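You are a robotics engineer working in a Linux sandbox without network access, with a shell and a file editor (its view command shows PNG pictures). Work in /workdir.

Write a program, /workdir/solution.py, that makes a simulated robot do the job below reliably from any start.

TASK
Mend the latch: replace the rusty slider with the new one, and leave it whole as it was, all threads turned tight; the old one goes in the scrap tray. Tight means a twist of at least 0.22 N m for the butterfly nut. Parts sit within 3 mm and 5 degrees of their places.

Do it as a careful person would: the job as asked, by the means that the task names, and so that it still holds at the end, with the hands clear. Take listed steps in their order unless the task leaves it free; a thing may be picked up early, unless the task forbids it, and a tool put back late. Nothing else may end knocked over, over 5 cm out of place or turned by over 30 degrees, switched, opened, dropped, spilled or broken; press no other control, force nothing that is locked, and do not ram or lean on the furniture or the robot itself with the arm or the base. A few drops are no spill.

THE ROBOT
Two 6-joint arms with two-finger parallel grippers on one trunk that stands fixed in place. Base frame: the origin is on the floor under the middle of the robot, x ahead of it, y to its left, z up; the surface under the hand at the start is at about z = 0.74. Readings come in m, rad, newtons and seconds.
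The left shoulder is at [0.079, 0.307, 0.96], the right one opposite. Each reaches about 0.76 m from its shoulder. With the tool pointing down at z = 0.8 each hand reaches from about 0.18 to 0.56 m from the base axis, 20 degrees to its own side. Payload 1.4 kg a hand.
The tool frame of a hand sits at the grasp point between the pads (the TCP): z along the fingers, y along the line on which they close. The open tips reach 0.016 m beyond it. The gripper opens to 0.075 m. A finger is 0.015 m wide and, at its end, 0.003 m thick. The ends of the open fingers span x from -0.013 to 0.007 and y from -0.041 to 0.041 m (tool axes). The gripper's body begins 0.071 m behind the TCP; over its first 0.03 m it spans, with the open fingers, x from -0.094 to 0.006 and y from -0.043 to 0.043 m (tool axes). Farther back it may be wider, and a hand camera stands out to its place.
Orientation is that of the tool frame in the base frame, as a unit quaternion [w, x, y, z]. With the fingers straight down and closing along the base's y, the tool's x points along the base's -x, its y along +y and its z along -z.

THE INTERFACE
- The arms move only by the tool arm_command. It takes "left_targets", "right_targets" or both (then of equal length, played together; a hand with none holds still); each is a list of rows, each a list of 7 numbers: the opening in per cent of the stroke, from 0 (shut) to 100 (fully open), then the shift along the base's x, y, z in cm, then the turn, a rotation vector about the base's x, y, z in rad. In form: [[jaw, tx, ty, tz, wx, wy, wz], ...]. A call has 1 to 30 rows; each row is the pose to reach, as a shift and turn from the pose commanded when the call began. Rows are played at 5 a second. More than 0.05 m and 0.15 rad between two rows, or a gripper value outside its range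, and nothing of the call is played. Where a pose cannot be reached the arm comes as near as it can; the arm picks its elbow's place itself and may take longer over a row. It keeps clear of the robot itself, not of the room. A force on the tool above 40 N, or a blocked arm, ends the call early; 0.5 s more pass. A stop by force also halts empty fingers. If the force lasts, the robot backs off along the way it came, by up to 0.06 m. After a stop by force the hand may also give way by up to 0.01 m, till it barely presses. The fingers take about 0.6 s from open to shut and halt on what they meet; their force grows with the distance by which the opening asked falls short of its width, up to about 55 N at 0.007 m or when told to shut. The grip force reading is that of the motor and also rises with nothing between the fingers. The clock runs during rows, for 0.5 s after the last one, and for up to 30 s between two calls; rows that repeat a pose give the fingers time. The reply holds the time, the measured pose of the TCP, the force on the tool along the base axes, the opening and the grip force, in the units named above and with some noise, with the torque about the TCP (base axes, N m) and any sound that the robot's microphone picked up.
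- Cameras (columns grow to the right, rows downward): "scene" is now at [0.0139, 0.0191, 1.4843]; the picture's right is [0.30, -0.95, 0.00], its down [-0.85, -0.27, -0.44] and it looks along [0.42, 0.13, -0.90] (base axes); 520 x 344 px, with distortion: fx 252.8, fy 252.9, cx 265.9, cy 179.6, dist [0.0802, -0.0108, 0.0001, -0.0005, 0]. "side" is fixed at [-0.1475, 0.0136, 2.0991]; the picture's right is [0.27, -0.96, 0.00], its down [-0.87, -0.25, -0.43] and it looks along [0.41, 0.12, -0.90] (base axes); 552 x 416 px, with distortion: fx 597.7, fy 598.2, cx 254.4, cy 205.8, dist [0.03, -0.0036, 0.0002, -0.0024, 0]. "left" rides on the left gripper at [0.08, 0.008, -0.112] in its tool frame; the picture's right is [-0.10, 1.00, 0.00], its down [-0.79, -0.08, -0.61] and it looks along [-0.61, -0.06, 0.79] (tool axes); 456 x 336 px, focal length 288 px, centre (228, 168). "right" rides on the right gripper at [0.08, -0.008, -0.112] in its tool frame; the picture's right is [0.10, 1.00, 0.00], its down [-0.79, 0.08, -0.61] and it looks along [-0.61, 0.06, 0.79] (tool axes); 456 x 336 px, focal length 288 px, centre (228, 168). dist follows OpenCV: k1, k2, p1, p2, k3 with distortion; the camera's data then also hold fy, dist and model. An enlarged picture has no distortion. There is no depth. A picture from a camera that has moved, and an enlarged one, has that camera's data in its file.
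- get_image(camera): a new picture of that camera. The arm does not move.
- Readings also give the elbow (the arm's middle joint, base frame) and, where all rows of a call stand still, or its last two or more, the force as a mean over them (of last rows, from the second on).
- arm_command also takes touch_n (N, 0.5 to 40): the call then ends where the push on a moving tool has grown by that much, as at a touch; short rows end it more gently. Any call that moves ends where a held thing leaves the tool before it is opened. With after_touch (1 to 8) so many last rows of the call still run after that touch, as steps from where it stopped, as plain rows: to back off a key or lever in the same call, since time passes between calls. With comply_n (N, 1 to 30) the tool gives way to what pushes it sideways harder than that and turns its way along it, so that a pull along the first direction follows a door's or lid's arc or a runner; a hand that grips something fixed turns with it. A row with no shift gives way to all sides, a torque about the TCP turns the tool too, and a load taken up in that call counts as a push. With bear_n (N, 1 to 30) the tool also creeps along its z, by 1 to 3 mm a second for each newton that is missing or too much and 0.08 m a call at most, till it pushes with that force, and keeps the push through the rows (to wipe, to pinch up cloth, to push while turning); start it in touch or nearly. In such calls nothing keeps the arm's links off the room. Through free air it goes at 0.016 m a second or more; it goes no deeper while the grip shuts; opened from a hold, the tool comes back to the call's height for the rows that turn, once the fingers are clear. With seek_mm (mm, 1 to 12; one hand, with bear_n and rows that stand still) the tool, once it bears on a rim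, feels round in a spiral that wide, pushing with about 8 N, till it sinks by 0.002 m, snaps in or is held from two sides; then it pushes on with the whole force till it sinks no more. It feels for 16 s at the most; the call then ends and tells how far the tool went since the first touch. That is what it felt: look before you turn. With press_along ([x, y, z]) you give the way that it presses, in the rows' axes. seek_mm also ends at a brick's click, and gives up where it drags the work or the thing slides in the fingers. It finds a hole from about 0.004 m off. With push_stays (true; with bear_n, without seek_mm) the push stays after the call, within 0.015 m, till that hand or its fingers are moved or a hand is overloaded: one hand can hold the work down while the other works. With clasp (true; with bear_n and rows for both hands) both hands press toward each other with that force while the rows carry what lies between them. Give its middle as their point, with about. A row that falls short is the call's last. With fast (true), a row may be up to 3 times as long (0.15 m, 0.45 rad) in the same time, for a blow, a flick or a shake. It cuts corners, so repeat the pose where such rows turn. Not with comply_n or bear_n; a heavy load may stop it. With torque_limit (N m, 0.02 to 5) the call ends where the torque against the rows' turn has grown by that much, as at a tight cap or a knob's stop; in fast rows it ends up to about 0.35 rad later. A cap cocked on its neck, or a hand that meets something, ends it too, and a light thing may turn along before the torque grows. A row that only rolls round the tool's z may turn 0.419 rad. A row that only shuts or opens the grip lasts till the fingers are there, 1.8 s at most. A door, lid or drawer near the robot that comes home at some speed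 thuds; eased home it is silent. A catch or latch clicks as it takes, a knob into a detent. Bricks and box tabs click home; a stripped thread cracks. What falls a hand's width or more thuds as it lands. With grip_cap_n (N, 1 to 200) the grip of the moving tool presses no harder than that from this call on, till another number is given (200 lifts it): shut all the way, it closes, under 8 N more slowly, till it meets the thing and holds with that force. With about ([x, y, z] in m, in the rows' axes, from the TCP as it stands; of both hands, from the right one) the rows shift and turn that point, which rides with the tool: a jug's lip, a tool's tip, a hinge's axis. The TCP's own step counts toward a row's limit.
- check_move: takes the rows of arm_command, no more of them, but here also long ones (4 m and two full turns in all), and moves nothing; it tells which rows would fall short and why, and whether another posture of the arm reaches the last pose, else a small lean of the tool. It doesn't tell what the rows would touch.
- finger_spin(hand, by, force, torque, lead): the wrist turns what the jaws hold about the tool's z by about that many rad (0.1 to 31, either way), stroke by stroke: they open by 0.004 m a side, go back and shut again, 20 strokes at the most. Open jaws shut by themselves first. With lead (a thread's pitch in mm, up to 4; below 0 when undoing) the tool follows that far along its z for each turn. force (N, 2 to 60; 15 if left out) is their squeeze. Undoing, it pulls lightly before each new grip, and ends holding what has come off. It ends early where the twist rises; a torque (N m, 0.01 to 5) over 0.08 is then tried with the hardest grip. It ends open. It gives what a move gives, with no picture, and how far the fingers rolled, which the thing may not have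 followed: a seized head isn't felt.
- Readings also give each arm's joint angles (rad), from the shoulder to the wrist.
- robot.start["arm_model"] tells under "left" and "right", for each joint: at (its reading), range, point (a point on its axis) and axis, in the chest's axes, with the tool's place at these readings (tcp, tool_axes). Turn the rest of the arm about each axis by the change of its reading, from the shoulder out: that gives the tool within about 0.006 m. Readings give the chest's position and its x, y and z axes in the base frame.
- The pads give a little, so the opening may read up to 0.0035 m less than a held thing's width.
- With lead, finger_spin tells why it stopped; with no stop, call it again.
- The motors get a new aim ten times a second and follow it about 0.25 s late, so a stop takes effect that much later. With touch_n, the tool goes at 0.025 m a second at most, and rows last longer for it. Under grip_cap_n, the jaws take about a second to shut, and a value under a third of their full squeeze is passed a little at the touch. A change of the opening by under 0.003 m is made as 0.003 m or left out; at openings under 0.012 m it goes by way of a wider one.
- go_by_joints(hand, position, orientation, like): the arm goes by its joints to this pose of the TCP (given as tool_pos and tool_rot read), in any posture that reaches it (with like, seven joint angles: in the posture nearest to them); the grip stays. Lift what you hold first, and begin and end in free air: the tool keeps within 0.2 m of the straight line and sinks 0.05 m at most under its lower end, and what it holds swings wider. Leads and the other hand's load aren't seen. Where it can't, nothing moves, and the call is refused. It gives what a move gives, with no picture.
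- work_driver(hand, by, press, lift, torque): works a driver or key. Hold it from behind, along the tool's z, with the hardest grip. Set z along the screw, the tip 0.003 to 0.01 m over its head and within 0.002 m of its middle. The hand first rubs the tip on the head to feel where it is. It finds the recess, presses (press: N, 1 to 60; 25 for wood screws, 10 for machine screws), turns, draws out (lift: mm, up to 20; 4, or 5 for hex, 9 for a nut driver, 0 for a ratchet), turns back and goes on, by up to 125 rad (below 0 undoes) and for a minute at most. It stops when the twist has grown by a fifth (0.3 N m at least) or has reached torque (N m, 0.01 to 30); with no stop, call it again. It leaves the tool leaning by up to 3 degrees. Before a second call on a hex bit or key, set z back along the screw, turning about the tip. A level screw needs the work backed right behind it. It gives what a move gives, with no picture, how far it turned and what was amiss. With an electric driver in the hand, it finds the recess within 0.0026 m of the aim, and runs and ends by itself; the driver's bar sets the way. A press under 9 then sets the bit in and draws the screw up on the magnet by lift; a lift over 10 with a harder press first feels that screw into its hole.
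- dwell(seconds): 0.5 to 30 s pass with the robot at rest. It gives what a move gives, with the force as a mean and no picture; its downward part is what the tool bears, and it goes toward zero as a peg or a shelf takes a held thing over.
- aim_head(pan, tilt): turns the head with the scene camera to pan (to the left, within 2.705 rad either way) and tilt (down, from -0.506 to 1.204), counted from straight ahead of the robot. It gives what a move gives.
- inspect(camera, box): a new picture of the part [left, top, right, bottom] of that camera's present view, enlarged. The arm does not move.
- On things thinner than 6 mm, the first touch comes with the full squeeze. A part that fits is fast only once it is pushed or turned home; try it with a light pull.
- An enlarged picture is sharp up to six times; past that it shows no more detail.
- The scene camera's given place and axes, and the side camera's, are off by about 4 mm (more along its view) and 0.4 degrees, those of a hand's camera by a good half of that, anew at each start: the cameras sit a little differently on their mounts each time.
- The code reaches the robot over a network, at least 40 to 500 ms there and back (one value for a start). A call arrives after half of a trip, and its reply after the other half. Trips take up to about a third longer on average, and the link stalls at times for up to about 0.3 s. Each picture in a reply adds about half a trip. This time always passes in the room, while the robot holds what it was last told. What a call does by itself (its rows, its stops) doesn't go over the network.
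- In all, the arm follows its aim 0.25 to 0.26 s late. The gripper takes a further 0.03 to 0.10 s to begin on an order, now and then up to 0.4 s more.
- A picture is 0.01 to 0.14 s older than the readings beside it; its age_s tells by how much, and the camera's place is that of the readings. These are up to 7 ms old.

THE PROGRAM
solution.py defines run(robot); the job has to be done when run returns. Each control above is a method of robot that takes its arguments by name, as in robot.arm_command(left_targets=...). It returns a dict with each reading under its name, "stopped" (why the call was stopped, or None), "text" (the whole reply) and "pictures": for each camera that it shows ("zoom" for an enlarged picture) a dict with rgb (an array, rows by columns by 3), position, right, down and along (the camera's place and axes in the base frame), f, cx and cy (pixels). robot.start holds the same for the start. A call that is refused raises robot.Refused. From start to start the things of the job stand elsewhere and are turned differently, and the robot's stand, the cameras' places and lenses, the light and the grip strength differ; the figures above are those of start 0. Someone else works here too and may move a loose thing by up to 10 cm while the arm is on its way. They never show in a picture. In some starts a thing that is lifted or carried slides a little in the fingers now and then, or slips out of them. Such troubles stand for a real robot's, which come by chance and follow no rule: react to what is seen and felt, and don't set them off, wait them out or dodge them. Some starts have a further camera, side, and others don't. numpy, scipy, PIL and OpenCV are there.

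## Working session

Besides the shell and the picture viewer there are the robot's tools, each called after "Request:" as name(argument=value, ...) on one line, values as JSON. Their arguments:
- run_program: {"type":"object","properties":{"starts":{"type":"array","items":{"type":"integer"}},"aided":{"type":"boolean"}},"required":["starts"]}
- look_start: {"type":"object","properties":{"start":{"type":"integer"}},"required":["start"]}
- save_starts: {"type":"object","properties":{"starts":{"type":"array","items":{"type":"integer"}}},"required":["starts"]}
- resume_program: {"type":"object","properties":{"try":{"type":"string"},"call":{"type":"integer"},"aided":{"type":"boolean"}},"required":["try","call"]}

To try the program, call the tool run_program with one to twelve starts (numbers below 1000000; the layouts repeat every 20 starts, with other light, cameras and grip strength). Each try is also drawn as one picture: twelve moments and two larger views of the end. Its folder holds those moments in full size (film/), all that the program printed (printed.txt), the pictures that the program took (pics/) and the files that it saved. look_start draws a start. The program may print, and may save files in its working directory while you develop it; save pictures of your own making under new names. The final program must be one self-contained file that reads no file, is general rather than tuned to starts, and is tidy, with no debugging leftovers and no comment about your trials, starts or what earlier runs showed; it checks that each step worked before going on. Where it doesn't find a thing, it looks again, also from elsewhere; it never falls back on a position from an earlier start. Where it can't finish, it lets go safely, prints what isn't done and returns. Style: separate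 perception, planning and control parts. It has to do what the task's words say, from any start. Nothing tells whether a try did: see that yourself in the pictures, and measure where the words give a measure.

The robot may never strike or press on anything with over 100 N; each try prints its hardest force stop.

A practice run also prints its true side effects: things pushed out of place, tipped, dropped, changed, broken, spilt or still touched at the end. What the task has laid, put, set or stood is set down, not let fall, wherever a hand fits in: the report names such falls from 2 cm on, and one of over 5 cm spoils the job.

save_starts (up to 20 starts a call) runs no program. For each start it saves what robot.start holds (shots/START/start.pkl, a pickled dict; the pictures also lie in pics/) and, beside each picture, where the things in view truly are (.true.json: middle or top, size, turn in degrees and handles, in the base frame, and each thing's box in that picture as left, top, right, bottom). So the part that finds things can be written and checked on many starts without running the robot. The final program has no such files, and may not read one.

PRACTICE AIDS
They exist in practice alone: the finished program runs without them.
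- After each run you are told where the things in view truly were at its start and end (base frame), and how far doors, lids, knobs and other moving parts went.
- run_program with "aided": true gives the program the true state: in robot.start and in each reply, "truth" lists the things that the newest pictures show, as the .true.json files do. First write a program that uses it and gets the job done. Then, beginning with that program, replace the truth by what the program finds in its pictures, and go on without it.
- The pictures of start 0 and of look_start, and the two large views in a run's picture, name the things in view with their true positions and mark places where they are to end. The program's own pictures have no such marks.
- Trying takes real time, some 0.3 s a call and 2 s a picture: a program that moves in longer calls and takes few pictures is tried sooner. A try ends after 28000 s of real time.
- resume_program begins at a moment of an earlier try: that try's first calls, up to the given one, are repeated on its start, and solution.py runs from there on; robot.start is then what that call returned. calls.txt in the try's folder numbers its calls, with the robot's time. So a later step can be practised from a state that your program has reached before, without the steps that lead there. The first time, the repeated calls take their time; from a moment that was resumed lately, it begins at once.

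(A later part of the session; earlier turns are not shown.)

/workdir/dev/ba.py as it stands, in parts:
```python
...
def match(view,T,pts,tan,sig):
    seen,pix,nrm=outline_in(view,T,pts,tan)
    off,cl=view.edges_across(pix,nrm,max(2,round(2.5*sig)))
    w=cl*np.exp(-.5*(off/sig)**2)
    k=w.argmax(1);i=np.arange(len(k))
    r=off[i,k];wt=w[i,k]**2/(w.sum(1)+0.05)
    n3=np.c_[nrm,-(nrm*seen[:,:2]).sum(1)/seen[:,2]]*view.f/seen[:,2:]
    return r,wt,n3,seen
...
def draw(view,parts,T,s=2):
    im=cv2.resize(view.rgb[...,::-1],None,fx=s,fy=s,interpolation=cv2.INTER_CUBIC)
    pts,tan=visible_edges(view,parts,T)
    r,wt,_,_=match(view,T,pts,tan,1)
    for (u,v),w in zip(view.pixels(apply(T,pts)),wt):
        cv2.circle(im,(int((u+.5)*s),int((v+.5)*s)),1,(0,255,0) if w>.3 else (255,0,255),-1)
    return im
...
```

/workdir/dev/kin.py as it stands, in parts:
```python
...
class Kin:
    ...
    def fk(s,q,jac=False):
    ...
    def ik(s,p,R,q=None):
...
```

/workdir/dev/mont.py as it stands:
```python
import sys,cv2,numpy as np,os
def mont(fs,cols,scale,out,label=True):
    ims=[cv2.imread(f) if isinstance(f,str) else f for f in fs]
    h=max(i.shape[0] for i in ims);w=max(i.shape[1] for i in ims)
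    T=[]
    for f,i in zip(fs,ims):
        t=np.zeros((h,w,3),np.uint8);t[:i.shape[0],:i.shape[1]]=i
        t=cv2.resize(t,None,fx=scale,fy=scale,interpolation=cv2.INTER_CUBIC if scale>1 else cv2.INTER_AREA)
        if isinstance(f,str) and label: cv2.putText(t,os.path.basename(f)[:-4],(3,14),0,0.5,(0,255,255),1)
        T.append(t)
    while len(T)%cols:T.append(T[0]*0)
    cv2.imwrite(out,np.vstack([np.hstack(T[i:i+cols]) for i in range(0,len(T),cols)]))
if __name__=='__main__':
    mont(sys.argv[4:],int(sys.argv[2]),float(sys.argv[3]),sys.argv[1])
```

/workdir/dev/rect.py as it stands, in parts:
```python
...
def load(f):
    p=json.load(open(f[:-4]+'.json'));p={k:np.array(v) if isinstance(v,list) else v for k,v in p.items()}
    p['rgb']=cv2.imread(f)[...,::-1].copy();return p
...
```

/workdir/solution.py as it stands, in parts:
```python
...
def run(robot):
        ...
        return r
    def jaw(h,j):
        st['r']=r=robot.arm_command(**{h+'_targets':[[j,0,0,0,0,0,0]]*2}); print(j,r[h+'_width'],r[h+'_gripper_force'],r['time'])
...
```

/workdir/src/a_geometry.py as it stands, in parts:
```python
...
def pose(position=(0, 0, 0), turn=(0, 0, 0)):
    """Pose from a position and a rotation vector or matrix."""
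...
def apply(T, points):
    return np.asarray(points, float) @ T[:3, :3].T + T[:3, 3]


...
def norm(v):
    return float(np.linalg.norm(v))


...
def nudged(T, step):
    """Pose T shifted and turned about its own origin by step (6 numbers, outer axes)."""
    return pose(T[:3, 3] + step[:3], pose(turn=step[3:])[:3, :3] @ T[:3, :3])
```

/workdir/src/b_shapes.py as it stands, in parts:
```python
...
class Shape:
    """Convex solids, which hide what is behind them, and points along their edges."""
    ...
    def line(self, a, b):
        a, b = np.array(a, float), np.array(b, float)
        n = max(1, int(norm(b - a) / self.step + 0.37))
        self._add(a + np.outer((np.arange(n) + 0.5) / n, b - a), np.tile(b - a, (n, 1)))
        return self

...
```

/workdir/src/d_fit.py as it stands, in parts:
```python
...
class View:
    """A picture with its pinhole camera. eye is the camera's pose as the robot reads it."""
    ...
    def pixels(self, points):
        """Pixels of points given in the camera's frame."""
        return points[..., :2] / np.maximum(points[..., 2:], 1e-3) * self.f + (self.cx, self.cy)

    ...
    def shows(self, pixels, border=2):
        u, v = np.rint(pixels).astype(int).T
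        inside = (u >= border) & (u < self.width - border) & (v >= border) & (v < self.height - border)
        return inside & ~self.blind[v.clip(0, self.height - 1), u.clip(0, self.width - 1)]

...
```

View /workdir/v/a.png

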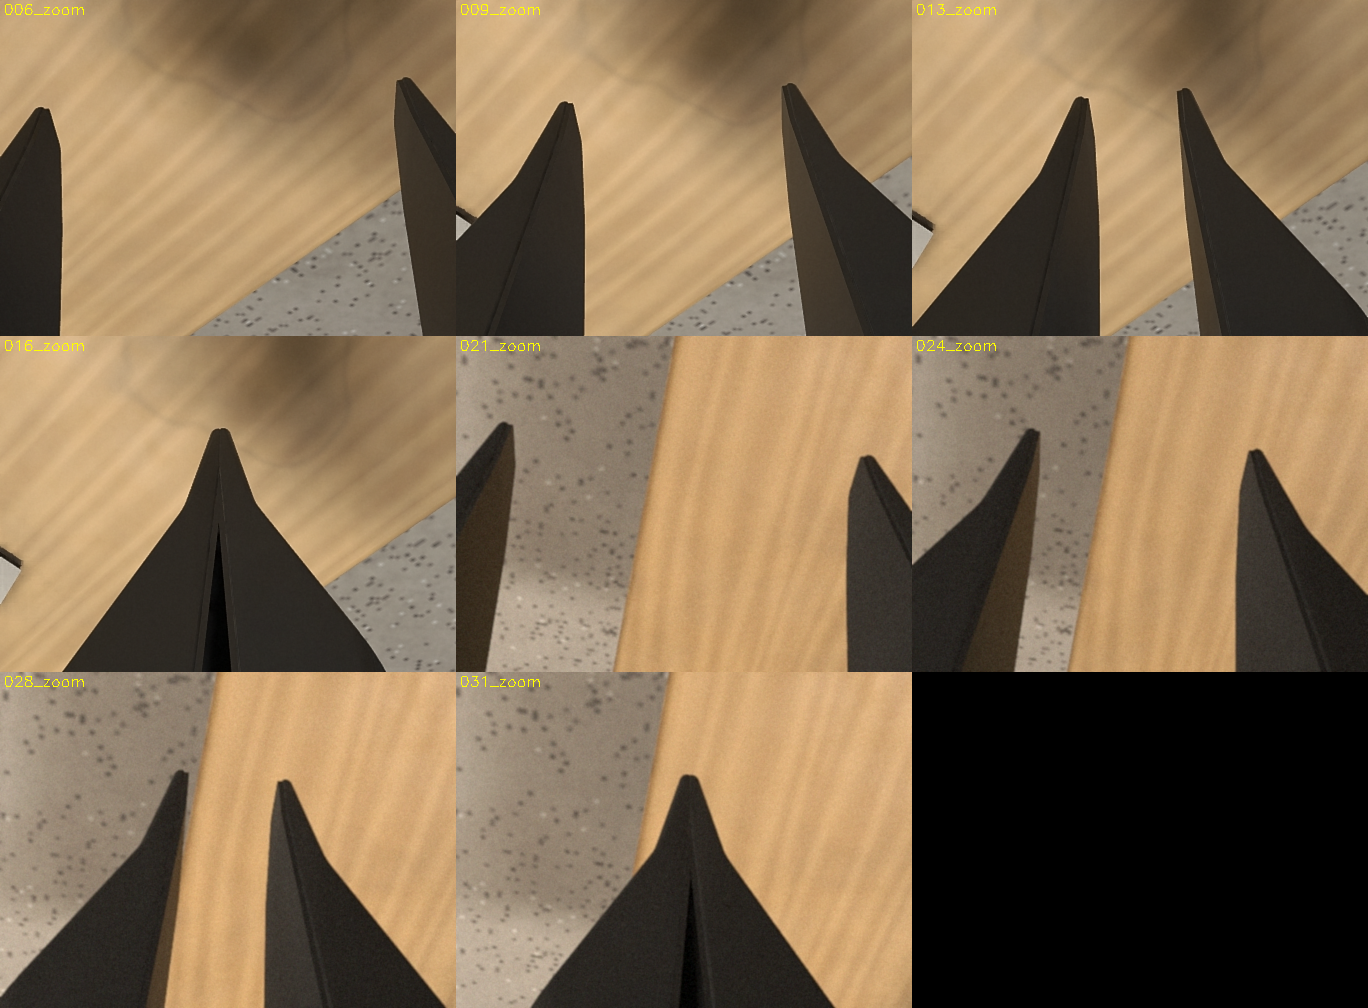

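```bash
cd /workdir/dev; cat > f1.py <<'E'
from ba import *
ims=[];acc={}
for s in range(20):
    st=pickle.load(open(f'../shots/{s}/start.pkl','rb'))
    for h,y in (('left',-.0375),('right',.0375),('left',.0375),('right',-.0375)):
        v=View(st['pictures'][h]);tool=pose(st[h+'_tool_pos'],Rotation.from_quat(np.roll(st[h+'_tool_rot'],-1)).as_matrix())
        M=inv(tool)@v.eye
        if s<3 and y<0:print(h,np.round(M[:3].T.ravel(),4))
        X,Z=np.meshgrid(np.arange(-40,20,.2),np.arange(-50,25,.2))
        pix=v.pixels(apply(inv(M),np.stack([X*MM,X*0+y,Z*MM],-1))).astype('f4')
        im=cv2.remap(v.rgb[...,::-1].copy(),pix[...,0],pix[...,1],cv2.INTER_CUBIC)
        im=(255*(im/255.)**.5).astype('u1')
        for x in range(-40,20,10):cv2.line(im,((x+40)*5,0),((x+40)*5,999),(255,255,0) if x else (0,0,255))
        for z in range(-50,25,10):cv2.line(im,(0,(z+50)*5),(999,(z+50)*5),(255,255,0) if z else (0,0,255))
        acc.setdefault((h,y),[]).append(im)
from mont import mont
k=list(acc)
mont(acc[k[0]][:4]+[np.median(acc[k[0]],0).astype('u1')]+acc[k[1]][:4]+[np.median(acc[k[1]],0).astype('u1')],5,1,'../v/a.png')
E
python3 f1.py
```

```text
left [-0.0973  0.9953  0.     -0.7859 -0.0768 -0.6135 -0.6106 -0.0597  0.7897
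  0.0792  0.0075 -0.1101]
right [ 0.0981  0.9952  0.0011 -0.7867  0.0782 -0.6123 -0.6095  0.0592  0.7906
  0.079  -0.0067 -0.1128]
left [-9.360e-02  9.956e-01 -6.000e-04 -7.863e-01 -7.430e-02 -6.134e-01
 -6.107e-01 -5.700e-02  7.898e-01  8.020e-02  7.600e-03 -1.096e-01]
right [ 9.900e-02  9.951e-01  6.000e-04 -7.872e-01  7.870e-02 -6.117e-01
 -6.087e-01  6.010e-02  7.911e-01  7.950e-02 -9.000e-03 -1.131e-01]
left [-9.800e-02  9.952e-01 -9.000e-04 -7.877e-01 -7.810e-02 -6.111e-01
 -6.083e-01 -5.920e-02  7.915e-01  7.930e-02  8.500e-03 -1.104e-01]
right [ 9.700e-02  9.953e-01  6.000e-04 -7.882e-01  7.720e-02 -6.106e-01
 -6.077e-01  5.880e-02  7.920e-01  8.070e-02 -7.600e-03 -1.129e-01]
```

View /workdir/v/a.png

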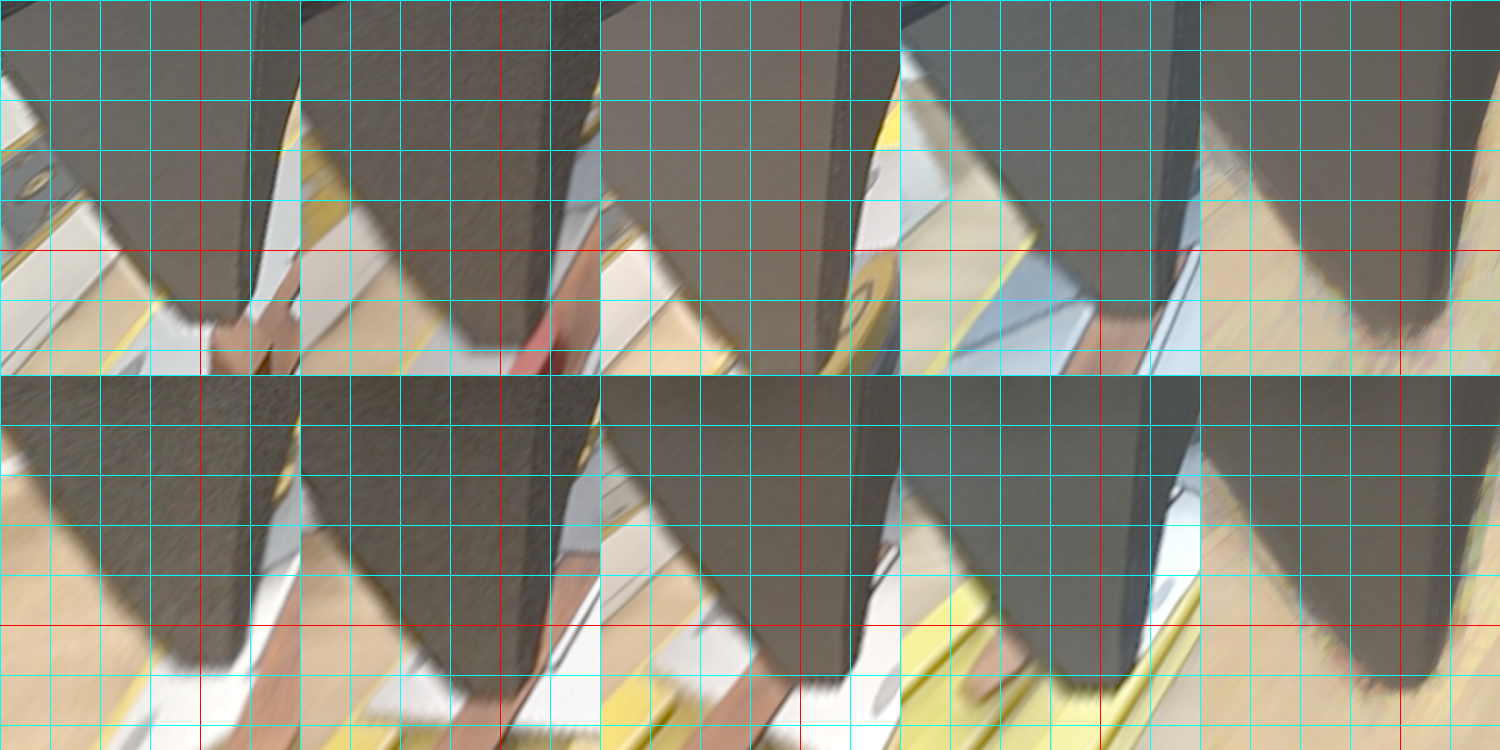

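```bash
cd /workdir/dev; cat > f2.py <<'E'
from ba import *
from scipy.spatial import cKDTree
from mont import mont
LOG=pickle.load(open('../runs/004_start0/log.pkl','rb'))[:16]
V=[]
for c,box,r,im in LOG:
    v=View(list(im['pictures'].values())[0]);tool=pose(r[c+'_tool_pos'],Rotation.from_quat(np.roll(r[c+'_tool_rot'],-1)).as_matrix())
    V.append((v,inv(v.eye)@tool,r[c+'_width']*500,c))
F=dict(e=5.5,bx=-36,t0=2.6,t1=6.5,z1=-8,t2=22,x1=7,x2=8,x0=6,g=0,g2=0,leftx=0,lefty=0,leftz=0,rightx=0,righty=0,rightz=0)
def fm(p,h,c):
    g=type('P',(),p);s=Shape(1.0)
    for a in (-1,1):
        if h>15:
            s.line((-g.e,a*(h+g.g),16),(g.e,a*(h+g.g),16)).line((-g.e,a*(h+g.g),16),(g.bx,a*(h+g.g2),-24))
        s.line((g.e,a*h,16),(g.e,a*(h+2),16))
        s.line((g.x0,a*(h+g.t0),14),(g.x1,a*(h+g.t1),g.z1)).line((g.x1,a*(h+g.t1),g.z1),(g.x2,a*(h+g.t2),-35))
    s.points+=np.array([p[c+k] for k in 'xyz'])*MM
    return s
free=list(F);F0=dict(F)
for sig in (12,12,8,8,6,6,4,4,3,3,2,2,1,1,1):
    H=np.eye(len(free))/9;b=np.array([F0[k]-F[k] for k in free])/9;Q=[]
    for v,T,h,c in V:
        s=fm(F,h,c);ok=v.shows(v.pixels(apply(T,s.points)))
        r,wt,n3,seen=match(v,T,s.points[ok],s.tangents[ok],sig);Q.append(wt.mean())
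        J=np.array([(((fm({**F,k:F[k]+1e-5},h,c).points-s.points)[ok]/1e-5)@T[:3,:3].T*n3).sum(1) for k in free]).T
        H+=J.T@(J*wt[:,None])/sig**2;b+=J.T@(wt*r)/sig**2
    for k,d in zip(free,np.linalg.solve(H,b)):F[k]+=d
print(np.round(Q,2),{k:round(float(x),2) for k,x in F.items()})
ims=[]
for v,T,h,c in V[:2]+V[4:10]+V[14:15]:
    s=fm(F,h,c);ims.append(draw(v,[(s,np.eye(4))],T,1))
mont(ims,3,1,'../v/a.png')
E
python3 f2.py
```

```text
[0.78 0.72 0.85 0.7  0.79 0.23 0.23 0.02 0.77 0.71 0.8  0.65 0.83 0.45
 0.35 0.42] {'e': 6.57, 'bx': -40.2, 't0': 2.45, 't1': 6.93, 'z1': -11.77, 't2': 17.02, 'x1': 7.46, 'x2': 6.91, 'x0': 7.1, 'g': -0.0, 'g2': 1.27, 'leftx': -1.39, 'lefty': -1.66, 'leftz': 3.13, 'rightx': -3.34, 'righty': 1.97, 'rightz': -1.61}
```

View /workdir/v/a.png

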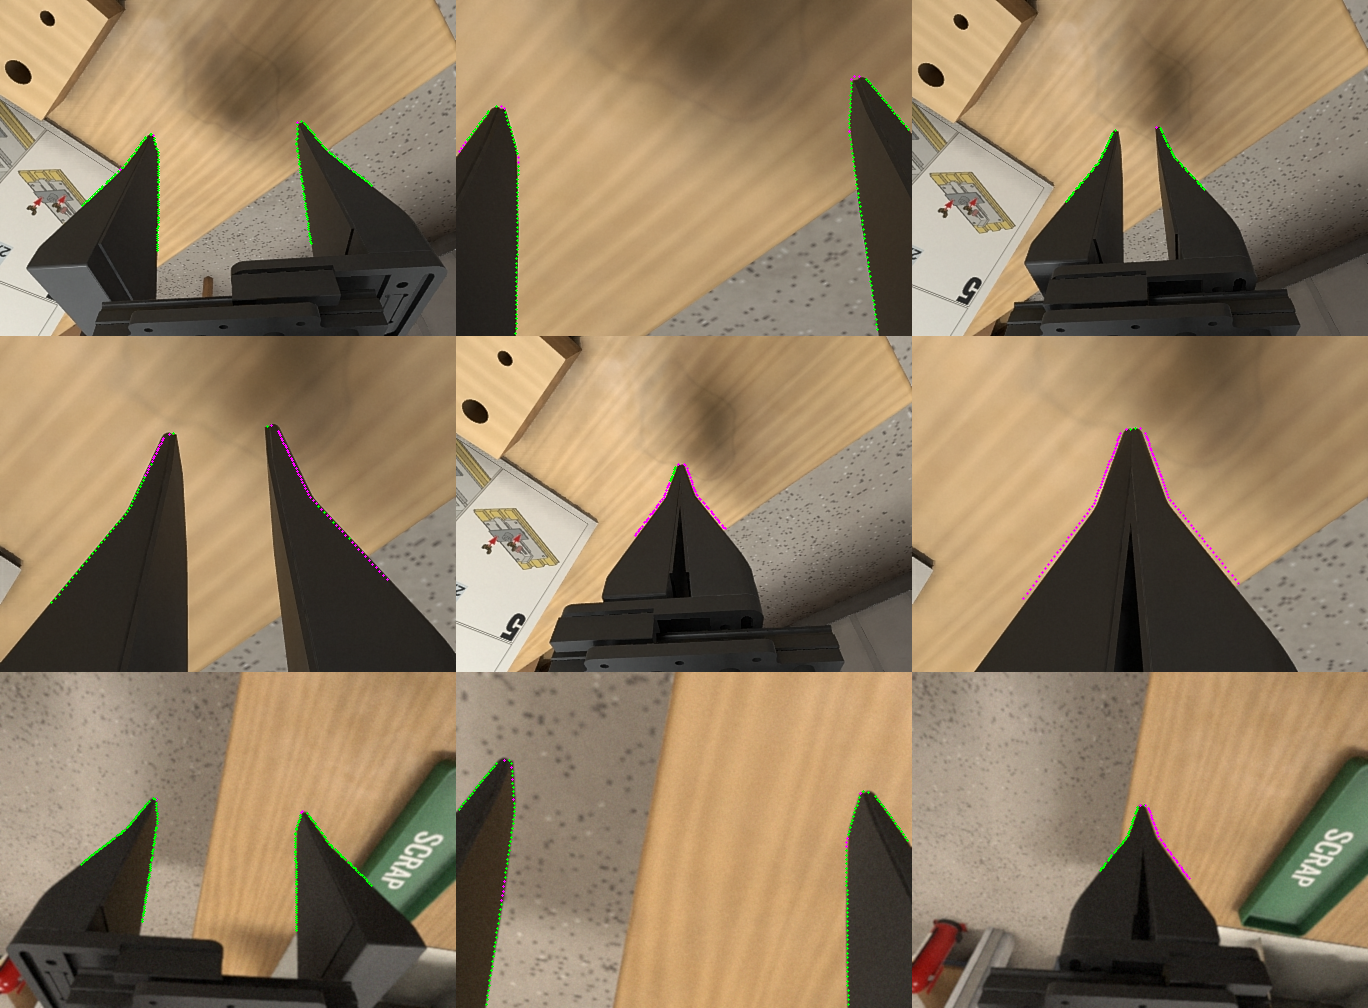

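```bash
cd /workdir/dev; sed -i 's#H=np.eye(len(free))/9;b=np.array(\[F0\[k\]-F\[k\] for k in free\])/9#H=np.eye(len(free))/9/sig**2;b=np.array([F0[k]-F[k] for k in free])/900/sig**2#; s/t0=2.6,t1=6.5,z1=-8,t2=22/t0=1.8,t1=6,z1=-12,t2=16/; s/bx=-36/bx=-39/' f2.py; python3 f2.py; cat >> f2.py <<'E'
def fit(v,T,s,sigs=(4,4,3,3,2,2,1,1,1)):
    for sig in sigs:
        ok=v.shows(v.pixels(apply(T,s.points)))
        r,wt,J,seen=match(v,T,s.points[ok],s.tangents[ok],sig)
        T=nudged(T,np.r_[np.linalg.solve(J.T@(J*wt[:,None])+np.eye(3)*1e5,J.T@(wt*r)),0,0,0])
    return T,wt.mean()
D=[]
for s in range(20):
    st=pickle.load(open(f'../shots/{s}/start.pkl','rb'))
    for h in ('left','right'):
        v=View(st['pictures'][h]);tool=pose(st[h+'_tool_pos'],Rotation.from_quat(np.roll(st[h+'_tool_rot'],-1)).as_matrix())
        T=inv(v.eye)@tool
        T1,q=fit(v,T,fm({**F,'x':0,'y':0,'z':0},st[h+'_width']*500,''))
        D.append([*(inv(T)@T1)[:3,3]*1000,q,*inv(T1)[:3,3]*1000,*inv(T)[:3,3]*1000])
D=np.array(D);np.set_printoptions(precision=2,suppress=True,linewidth=150);print(D[:2]);print(np.sort(D[:,3]))
for k in (0,1):print(D[k::2].mean(0),D[k::2].std(0))
E
python3 f2.py | tail -7
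```

```text
[0.78 0.72 0.85 0.7  0.79 0.23 0.23 0.03 0.77 0.71 0.8  0.65 0.83 0.45
 0.35 0.42] {'e': 6.56, 'bx': -40.41, 't0': 2.44, 't1': 6.94, 'z1': -11.85, 't2': 17.01, 'x1': 7.47, 'x2': 6.92, 'x0': 7.1, 'g': -0.0, 'g2': 1.31, 'leftx': -1.38, 'lefty': -1.66, 'leftz': 3.13, 'rightx': -3.33, 'righty': 1.97, 'rightz': -1.6}
 0.35 0.42] {'e': 6.56, 'bx': -40.41, 't0': 2.44, 't1': 6.94, 'z1': -11.85, 't2': 17.01, 'x1': 7.47, 'x2': 6.92, 'x0': 7.1, 'g': -0.0, 'g2': 1.31, 'leftx': -1.38, 'lefty': -1.66, 'leftz': 3.13, 'rightx': -3.33, 'righty': 1.97, 'rightz': -1.6}
[[  -1.84   -1.66    2.63    0.82   81.03    9.12 -112.74   79.19    7.46 -110.11]
 [  -3.49    1.71   -2.4     0.79   82.54   -8.4  -110.4    79.05   -6.7  -112.79]]
[0.75 0.77 0.78 0.78 0.79 0.79 0.79 0.79 0.79 0.8  0.8  0.8  0.81 0.81 0.81 0.81 0.81 0.82 0.82 0.82 0.82 0.82 0.82 0.82 0.82 0.82 0.83 0.83 0.83
 0.83 0.83 0.83 0.84 0.84 0.84 0.84 0.85 0.85 0.86 0.87]
[  -0.54    0.06    0.3     0.82   79.95    7.76 -110.16   79.41    7.82 -109.86] [2.01 1.38 1.85 0.02 1.86 1.12 1.88 0.51 0.5  0.37]
[  -0.79    0.     -3.25    0.81   80.46   -7.53 -109.65   79.67   -7.53 -112.9 ] [2.25 1.65 2.4  0.03 1.99 1.32 2.3  0.86 0.96 0.2 ]
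```

```bash
cd /workdir/dev; sed -i 's/^F=dict/V=[x for x in V if x[2]>1]\nF=dict/; s/V\[14:15\]/V[10:11]/' f2.py; python3 f2.py | sed -n '1p;$p'; cd ..; python3 - <<'E'
s=open('solution.py').read()
i=s.index("    def jaw(h,j)")
s=s[:i]+'''    rng=np.random.default_rng(0)
    D=[(None,{k:v for k,v in robot.start.items() if k!='pictures'})]
    robot.arm_command(right_targets=[[100,0,-4*i,0,0,0,0] for i in range(1,9)])
    def step(d,w=(0,0,0),hold=0,**kw):
        d=np.array(d,float);w=np.array(w,float)
        n=int(max(1,np.linalg.norm(d)/0.015+1,np.linalg.norm(w)/0.12+1))
        rows=[[100.,*map(float,d*100*i/n),*map(float,w*i/n)] for i in range(1,n+1)]
        r=robot.arm_command(left_targets=rows+[rows[-1]]*hold,**kw)
        D.append((np.r_[d,w],r))
    step([0.05,-0.18,-0.08])
    for ax in range(3):
        for sg in (1,-1,1):
            for k in range(8): step(np.eye(3)[ax]*sg*0.0015)
    c=np.zeros(6)
    for k in range(50):
        sc=rng.choice([1,3,8])
        d=rng.normal(size=6)*sc*np.array([.001]*3+[.003]*3)-0.1*c;c+=d
        step(d[:3],d[3:])
        if k%10==0: step([0,0,0],hold=5)
    pickle.dump(D,open('log.pkl','wb'))
'''
open('solution.py','w').write(s)
E
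```

```text
[0.85 0.74 0.87 0.78 0.9  0.89 0.82 0.73 0.81 0.75 0.76 0.81] {'e': 6.55, 'bx': -40.5, 't0': 3.38, 't1': 7.71, 'z1': -10.07, 't2': 18.44, 'x1': 5.99, 'x2': 5.52, 'x0': 6.04, 'g': 0.03, 'g2': 1.38, 'leftx': -1.52, 'lefty': -1.72, 'leftz': 3.21, 'rightx': -3.49, 'righty': 1.95, 'rightz': -1.37}
[  -0.74    0.06   -2.96    0.81   80.41   -7.59 -109.94   79.67   -7.53 -112.9 ] [2.27 1.66 2.4  0.03 2.01 1.32 2.3  0.86 0.96 0.2 ]
```

Request:
run_program(starts=[1,3], aided=true)

```text
start 1: the program ran to its end; ended at 125 s after 129 calls; force stops 0; side effects: none; picture: runs/005_start1/film.png
truly, at the start (base frame, m): latch plate middle [0.384, 0.278, 0.759], turned -84.0 degrees; slider middle [0.367, 0.053, 0.757], turned -10.0 degrees; latch cover middle [0.388, 0.238, 0.775], turned -84.0 degrees; stop pin middle [0.381, 0.306, 0.765], turned -84.0 degrees; butterfly nut middle [0.336, 0.233, 0.78], turned -84.0 degrees; butterfly nut middle [0.44, 0.244, 0.78], turned -84.0 degrees; cylinder lock middle [0.388, 0.238, 0.776], turned -84.0 degrees; rusty slider middle [0.386, 0.258, 0.775], turned -84.0 degrees; scrap top [0.378, -0.121, 0.744], turned -108.0 degrees; lock holder middle [0.44, 0.53, 0.76], turned -90.0 degrees; scrap tray middle [0.378, -0.121, 0.752], turned -108.0 degrees; latch leaflet middle [0.628, 0.461, 0.873], turned -92.0 degrees; radio leaflet middle [0.659, -0.04, 0.873], turned 90.0 degrees
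truly, at the end (base frame, m): latch plate middle [0.384, 0.278, 0.759], turned -84.0 degrees; slider middle [0.367, 0.053, 0.757], turned -10.0 degrees; latch cover middle [0.388, 0.238, 0.775], turned -84.0 degrees; stop pin middle [0.381, 0.306, 0.765], turned -84.0 degrees; butterfly nut middle [0.336, 0.233, 0.78], turned -84.0 degrees; butterfly nut middle [0.44, 0.244, 0.78], turned -84.0 degrees; cylinder lock middle [0.388, 0.238, 0.776], turned -84.0 degrees; rusty slider middle [0.386, 0.258, 0.775], turned -84.0 degrees; scrap top [0.378, -0.121, 0.744], turned -108.0 degrees; scrap tray middle [0.378, -0.121, 0.752], turned -108.0 degrees; lock holder middle [0.44, 0.53, 0.76], turned -90.0 degrees; latch leaflet middle [0.628, 0.461, 0.873], turned -92.0 degrees; radio leaflet middle [0.659, -0.04, 0.873], turned 90.0 degrees

start 3: the program ran to its end; ended at 124 s after 129 calls; force stops 0; side effects: none; picture: runs/005_start3/film.png
truly, at the start (base frame, m): latch plate middle [0.408, 0.293, 0.759], turned -73.0 degrees; slider middle [0.472, 0.045, 0.757], turned 29.0 degrees; latch cover middle [0.419, 0.255, 0.775], turned -73.0 degrees; stop pin middle [0.4, 0.32, 0.765], turned -73.0 degrees; butterfly nut middle [0.369, 0.24, 0.78], turned -73.0 degrees; butterfly nut middle [0.469, 0.27, 0.78], turned -73.0 degrees; cylinder lock middle [0.419, 0.255, 0.776], turned -73.0 degrees; rusty slider middle [0.414, 0.274, 0.775], turned -73.0 degrees; scrap top [0.451, -0.136, 0.744], turned -104.0 degrees; lock holder middle [0.49, 0.58, 0.76], turned -90.0 degrees; scrap tray middle [0.451, -0.136, 0.752], turned -104.0 degrees; latch leaflet middle [0.674, 0.47, 0.873], turned -90.0 degrees
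truly, at the end (base frame, m): latch plate middle [0.408, 0.293, 0.759], turned -73.0 degrees; slider middle [0.472, 0.045, 0.757], turned 29.0 degrees; latch cover middle [0.419, 0.255, 0.775], turned -73.0 degrees; stop pin middle [0.4, 0.32, 0.765], turned -73.0 degrees; butterfly nut middle [0.369, 0.24, 0.78], turned -73.0 degrees; butterfly nut middle [0.469, 0.27, 0.78], turned -73.0 degrees; cylinder lock middle [0.419, 0.255, 0.776], turned -73.0 degrees; rusty slider middle [0.414, 0.274, 0.775], turned -73.0 degrees; scrap top [0.451, -0.136, 0.744], turned -104.0 degrees; scrap tray middle [0.451, -0.136, 0.752], turned -104.0 degrees; latch leaflet middle [0.674, 0.47, 0.873], turned -90.0 degrees; lock holder middle [0.49, 0.58, 0.76], turned -90.0 degrees; radio leaflet middle [0.709, 0.01, 0.873], turned 90.0 degrees
```

```bash
cd /workdir; python3 -c "import matplotlib; print(matplotlib.__version__)"; cat > dev/h1.py <<'E'
from kin import *
import glob,cv2
np.set_printoptions(precision=1,suppress=True,linewidth=170)
ims=[]
for f in sorted(glob.glob('runs/*/log.pkl'))[-2:]:
    D=pickle.load(open(f,'rb'));st=D[0][1]
    k=Kin(st['arm_model']['left'],np.array(st['chest position']))
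    p,R=k.fk(k.at);q=k.at;QC=[];Q=[];TAU=[];Q2=[]
    for d,r in D[1:]:
        p=p+d[:3];R=Rot.from_rotvec(d[3:]).as_matrix()@R
        q,_=k.ik(p,R,q);QC.append(q);Q.append(np.array(r['left_joint angles'])[k.idx])
        Q2.append(k.ik(np.array(r['left_tool_pos']),Rot.from_quat(np.roll(r['left_tool_rot'],-1)).as_matrix(),q)[0])
        TAU.append(k.fk(q,True)[2].T@np.r_[r['left_ft_force'],r['left_ft_torque']])
    QC,Q,TAU,Q2=map(np.array,(QC,Q,TAU,Q2))
    E=(QC-Q2)*1000
    print(f,'lag mrad min',E.min(0),'max',E.max(0),'joint vs pose',((Q-Q2)*1000).std(0))
    print('Kp',np.array([np.polyfit(E[:,j]/1000,TAU[:,j],1)[0] for j in range(6)]),[round(np.corrcoef(E[:,j],TAU[:,j])[0,1],2) for j in range(6)])
    im=np.full((6*170,800,3),255,np.uint8)
    for j in range(6):
        m=np.median(QC[:,j])
        for A,c in ((QC[:,j]-m,(0,0,255)),(Q2[:,j]-m,(255,0,0))):
            cv2.polylines(im,[np.c_[np.arange(len(A))*6,j*170+85-A*1700].astype(np.int32)],False,c,1,cv2.LINE_AA)
        cv2.polylines(im,[np.c_[np.arange(len(A))*6,j*170+85-E[:,j]*5].astype(np.int32)],False,(0,160,0),1,cv2.LINE_AA)
        cv2.line(im,(0,j*170+85),(800,j*170+85),(200,200,200))
    ims.append(im)
cv2.imwrite('v/a.png',np.hstack(ims))
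E
python3 dev/h1.py
```

```text
runs/005_start1/log.pkl lag mrad min [ -6.1 -18.4 -18.4 -13.7 -13.  -10.2] max [ 9.2 18.  15.8 13.6 13.7 11.6] joint vs pose [0.7 0.8 1.1 1.1 0.9 1. ]
Kp [-30.6  10.4 -80.   33.3  -2.   -5.9] [np.float64(-0.54), np.float64(0.28), np.float64(-0.75), np.float64(0.35), np.float64(-0.1), np.float64(-0.59)]
runs/005_start3/log.pkl lag mrad min [-10.4 -17.6 -19.  -14.4 -15.  -14.8] max [ 8.8 18.9 11.7 13.7 15.6 10.9] joint vs pose [0.9 0.9 1.1 1.1 1.  1. ]
Kp [-25.6  12.9 -91.4  40.2  -3.2  -6. ] [np.float64(-0.49), np.float64(0.38), np.float64(-0.8), np.float64(0.49), np.float64(-0.21), np.float64(-0.61)]Traceback (most recent call last):
  File "<string>", line 1, in <module>
    import matplotlib; print(matplotlib.__version__)
    ^^^^^^^^^^^^^^^^^
ModuleNotFoundError: No module named 'matplotlib'
```

View /workdir/v/a.png

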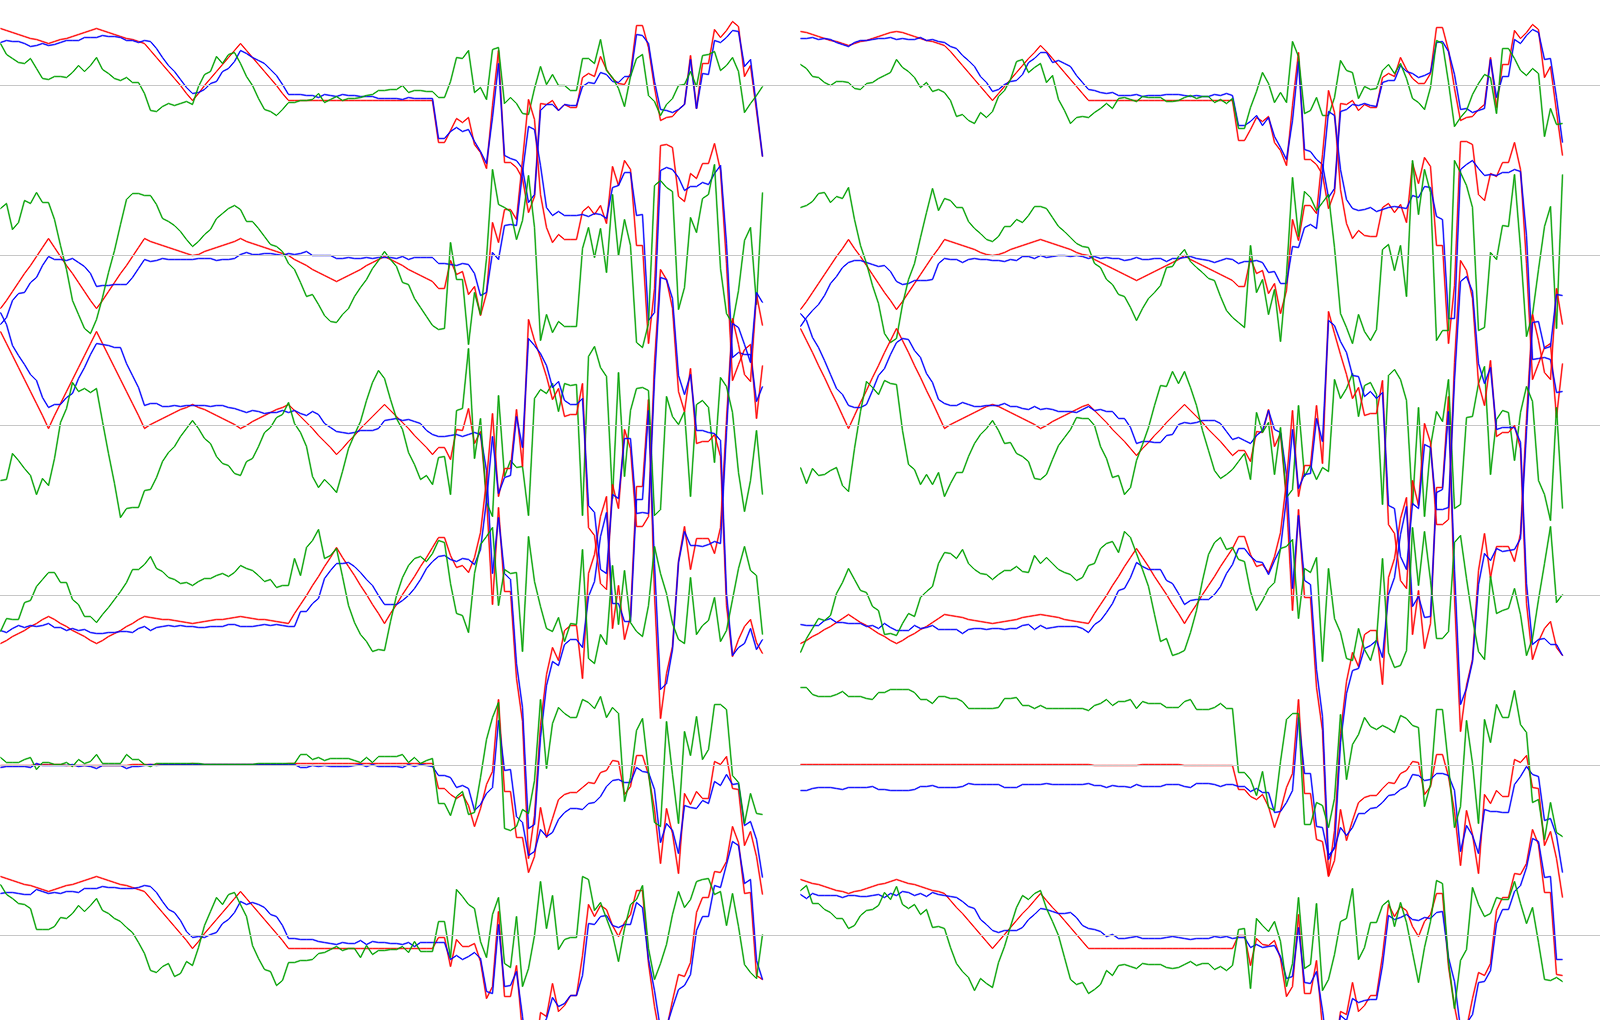

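```bash
cd /workdir; python3 - <<'E'
s=open('solution.py').read()
k=open('dev/kin.py').read().split('DOWN=')[0]
i=s.index("    for ax in range(3)")
s=k+s[:i]+'''    K=Kin(robot.start['arm_model']['left'],np.array(robot.start['chest position']))
    band=np.array([7,15,-12,-10,12,9])*1e-3
    c=np.zeros(6)
    for name,amps in [('a',np.linspace(2,1,10)),('b',np.linspace(3,1,12)),('c',np.linspace(1.5,0.7,10)),('d2',np.linspace(1.6,0.8,8)),('e',np.linspace(2.2,0.8,20))]:
        for k in range(10):
            d=rng.normal(size=6)*5*np.array([.001]*3+[.003]*3)-0.2*c;c+=d
            J=K.fk(np.array(D[-1][1]['left_joint angles'])[K.idx],True)[2]
            rows=[]
            for i,a in enumerate(amps): rows+=[d+J@band*a*(-1)**i]*(2 if '2' in name else 1)
            rows.append(d)
            r=robot.arm_command(left_targets=[[100.,*map(float,x[:3]*100),*map(float,x[3:])] for x in rows])
            r['name']=name
            D.append((d,r))
    pickle.dump(D,open('log.pkl','wb'))
'''
open('solution.py','w').write(s)
E
cat > dev/h2.py <<'E'
from kin import *
import glob
np.set_printoptions(precision=1,suppress=True,linewidth=170)
for f in sorted(glob.glob('runs/*/log.pkl'))[-1:]:
    D=pickle.load(open(f,'rb'));st=D[0][1]
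    k=Kin(st['arm_model']['left'],np.array(st['chest position']))
    p,R=k.fk(k.at);q=k.at;G={};t=0
    for d,r in D[1:]:
        p=p+d[:3];R=Rot.from_rotvec(d[3:]).as_matrix()@R
        q,_=k.ik(p,R,q)
        q2=k.ik(np.array(r['left_tool_pos']),Rot.from_quat(np.roll(r['left_tool_rot'],-1)).as_matrix(),q)[0]
        G.setdefault(r.get('name'),[]).append(np.r_[(q-q2)*1000,(p-r['left_tool_pos'])*1000,r['left_ft_force'],r['time']-t]);t=r['time']
    for n,g in G.items():print(n,np.mean(g,0),np.std(g,0))
E
```

```text
(no output)
```

Request:
run_program(starts=[3], aided=true)

```text
start 3: the program ran to its end; ended at 186 s after 52 calls; force stops 0; side effects: none; picture: runs/006_start3/film.png
truly, at the start (base frame, m): latch plate middle [0.408, 0.293, 0.759], turned -73.0 degrees; slider middle [0.472, 0.045, 0.757], turned 29.0 degrees; latch cover middle [0.419, 0.255, 0.775], turned -73.0 degrees; stop pin middle [0.4, 0.32, 0.765], turned -73.0 degrees; butterfly nut middle [0.369, 0.24, 0.78], turned -73.0 degrees; butterfly nut middle [0.469, 0.27, 0.78], turned -73.0 degrees; cylinder lock middle [0.419, 0.255, 0.776], turned -73.0 degrees; rusty slider middle [0.414, 0.274, 0.775], turned -73.0 degrees; scrap top [0.451, -0.136, 0.744], turned -104.0 degrees; lock holder middle [0.49, 0.58, 0.76], turned -90.0 degrees; scrap tray middle [0.451, -0.136, 0.752], turned -104.0 degrees; latch leaflet middle [0.674, 0.47, 0.873], turned -90.0 degrees
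truly, at the end (base frame, m): latch plate middle [0.408, 0.293, 0.759], turned -73.0 degrees; slider middle [0.472, 0.045, 0.757], turned 29.0 degrees; latch cover middle [0.419, 0.255, 0.775], turned -73.0 degrees; stop pin middle [0.4, 0.32, 0.765], turned -73.0 degrees; butterfly nut middle [0.369, 0.24, 0.78], turned -73.0 degrees; butterfly nut middle [0.469, 0.27, 0.78], turned -73.0 degrees; cylinder lock middle [0.419, 0.255, 0.776], turned -73.0 degrees; rusty slider middle [0.414, 0.274, 0.775], turned -73.0 degrees; scrap top [0.451, -0.136, 0.744], turned -104.0 degrees; scrap tray middle [0.451, -0.136, 0.752], turned -104.0 degrees; lock holder middle [0.49, 0.58, 0.76], turned -90.0 degrees; latch leaflet middle [0.674, 0.47, 0.873], turned -90.0 degrees; radio leaflet middle [0.709, 0.01, 0.873], turned 90.0 degrees
```

```bash
cd /workdir; python3 dev/h2.py
```

```text
None [  4.2   9.6  -8.5 -11.4  15.6   8.8   4.9  -0.3  -1.7  -3.1   1.4   0.4   5.7] [0. 0. 0. 0. 0. 0. 0. 0. 0. 0. 0. 0. 0.]
a [-0.3 -3.1 -1.  -1.2  2.1 -0.3  0.9  0.2  1.  -0.9  0.1 -0.4  2.9] [1.2 1.3 1.9 2.8 1.5 2.8 0.5 0.3 0.5 1.3 0.4 0.6 0. ]
b [-0.2 -1.9 -1.9 -0.9  1.7  1.4  1.   0.1  0.9 -0.8  0.3 -0.   3.3] [1.3 1.3 1.7 1.6 1.7 2.4 0.5 0.6 0.3 1.6 0.5 0.4 0. ]
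c [ 0.7 -1.8 -1.3 -0.5  2.  -0.3  0.7 -0.   0.7 -0.4 -0.2 -0.3  2.9] [1.4 2.5 1.1 1.3 1.2 1.5 0.6 0.4 0.7 1.4 0.8 0.7 0. ]
d2 [-0.1 -2.4 -1.7 -1.1  0.   0.4  1.  -0.2  1.  -0.6  0.2 -0.5  4.1] [1.7 2.6 2.  2.7 1.7 2.2 0.7 0.5 0.6 1.1 0.6 0.7 0. ]
e [-0.  -2.1  0.2 -1.7  2.1  0.7  0.6  0.2  0.5 -0.6  0.1  0.2  4.9] [1.7 1.4 1.8 2.1 1.6 2.1 0.4 0.4 0.4 1.8 0.6 0.6 0.1]
```

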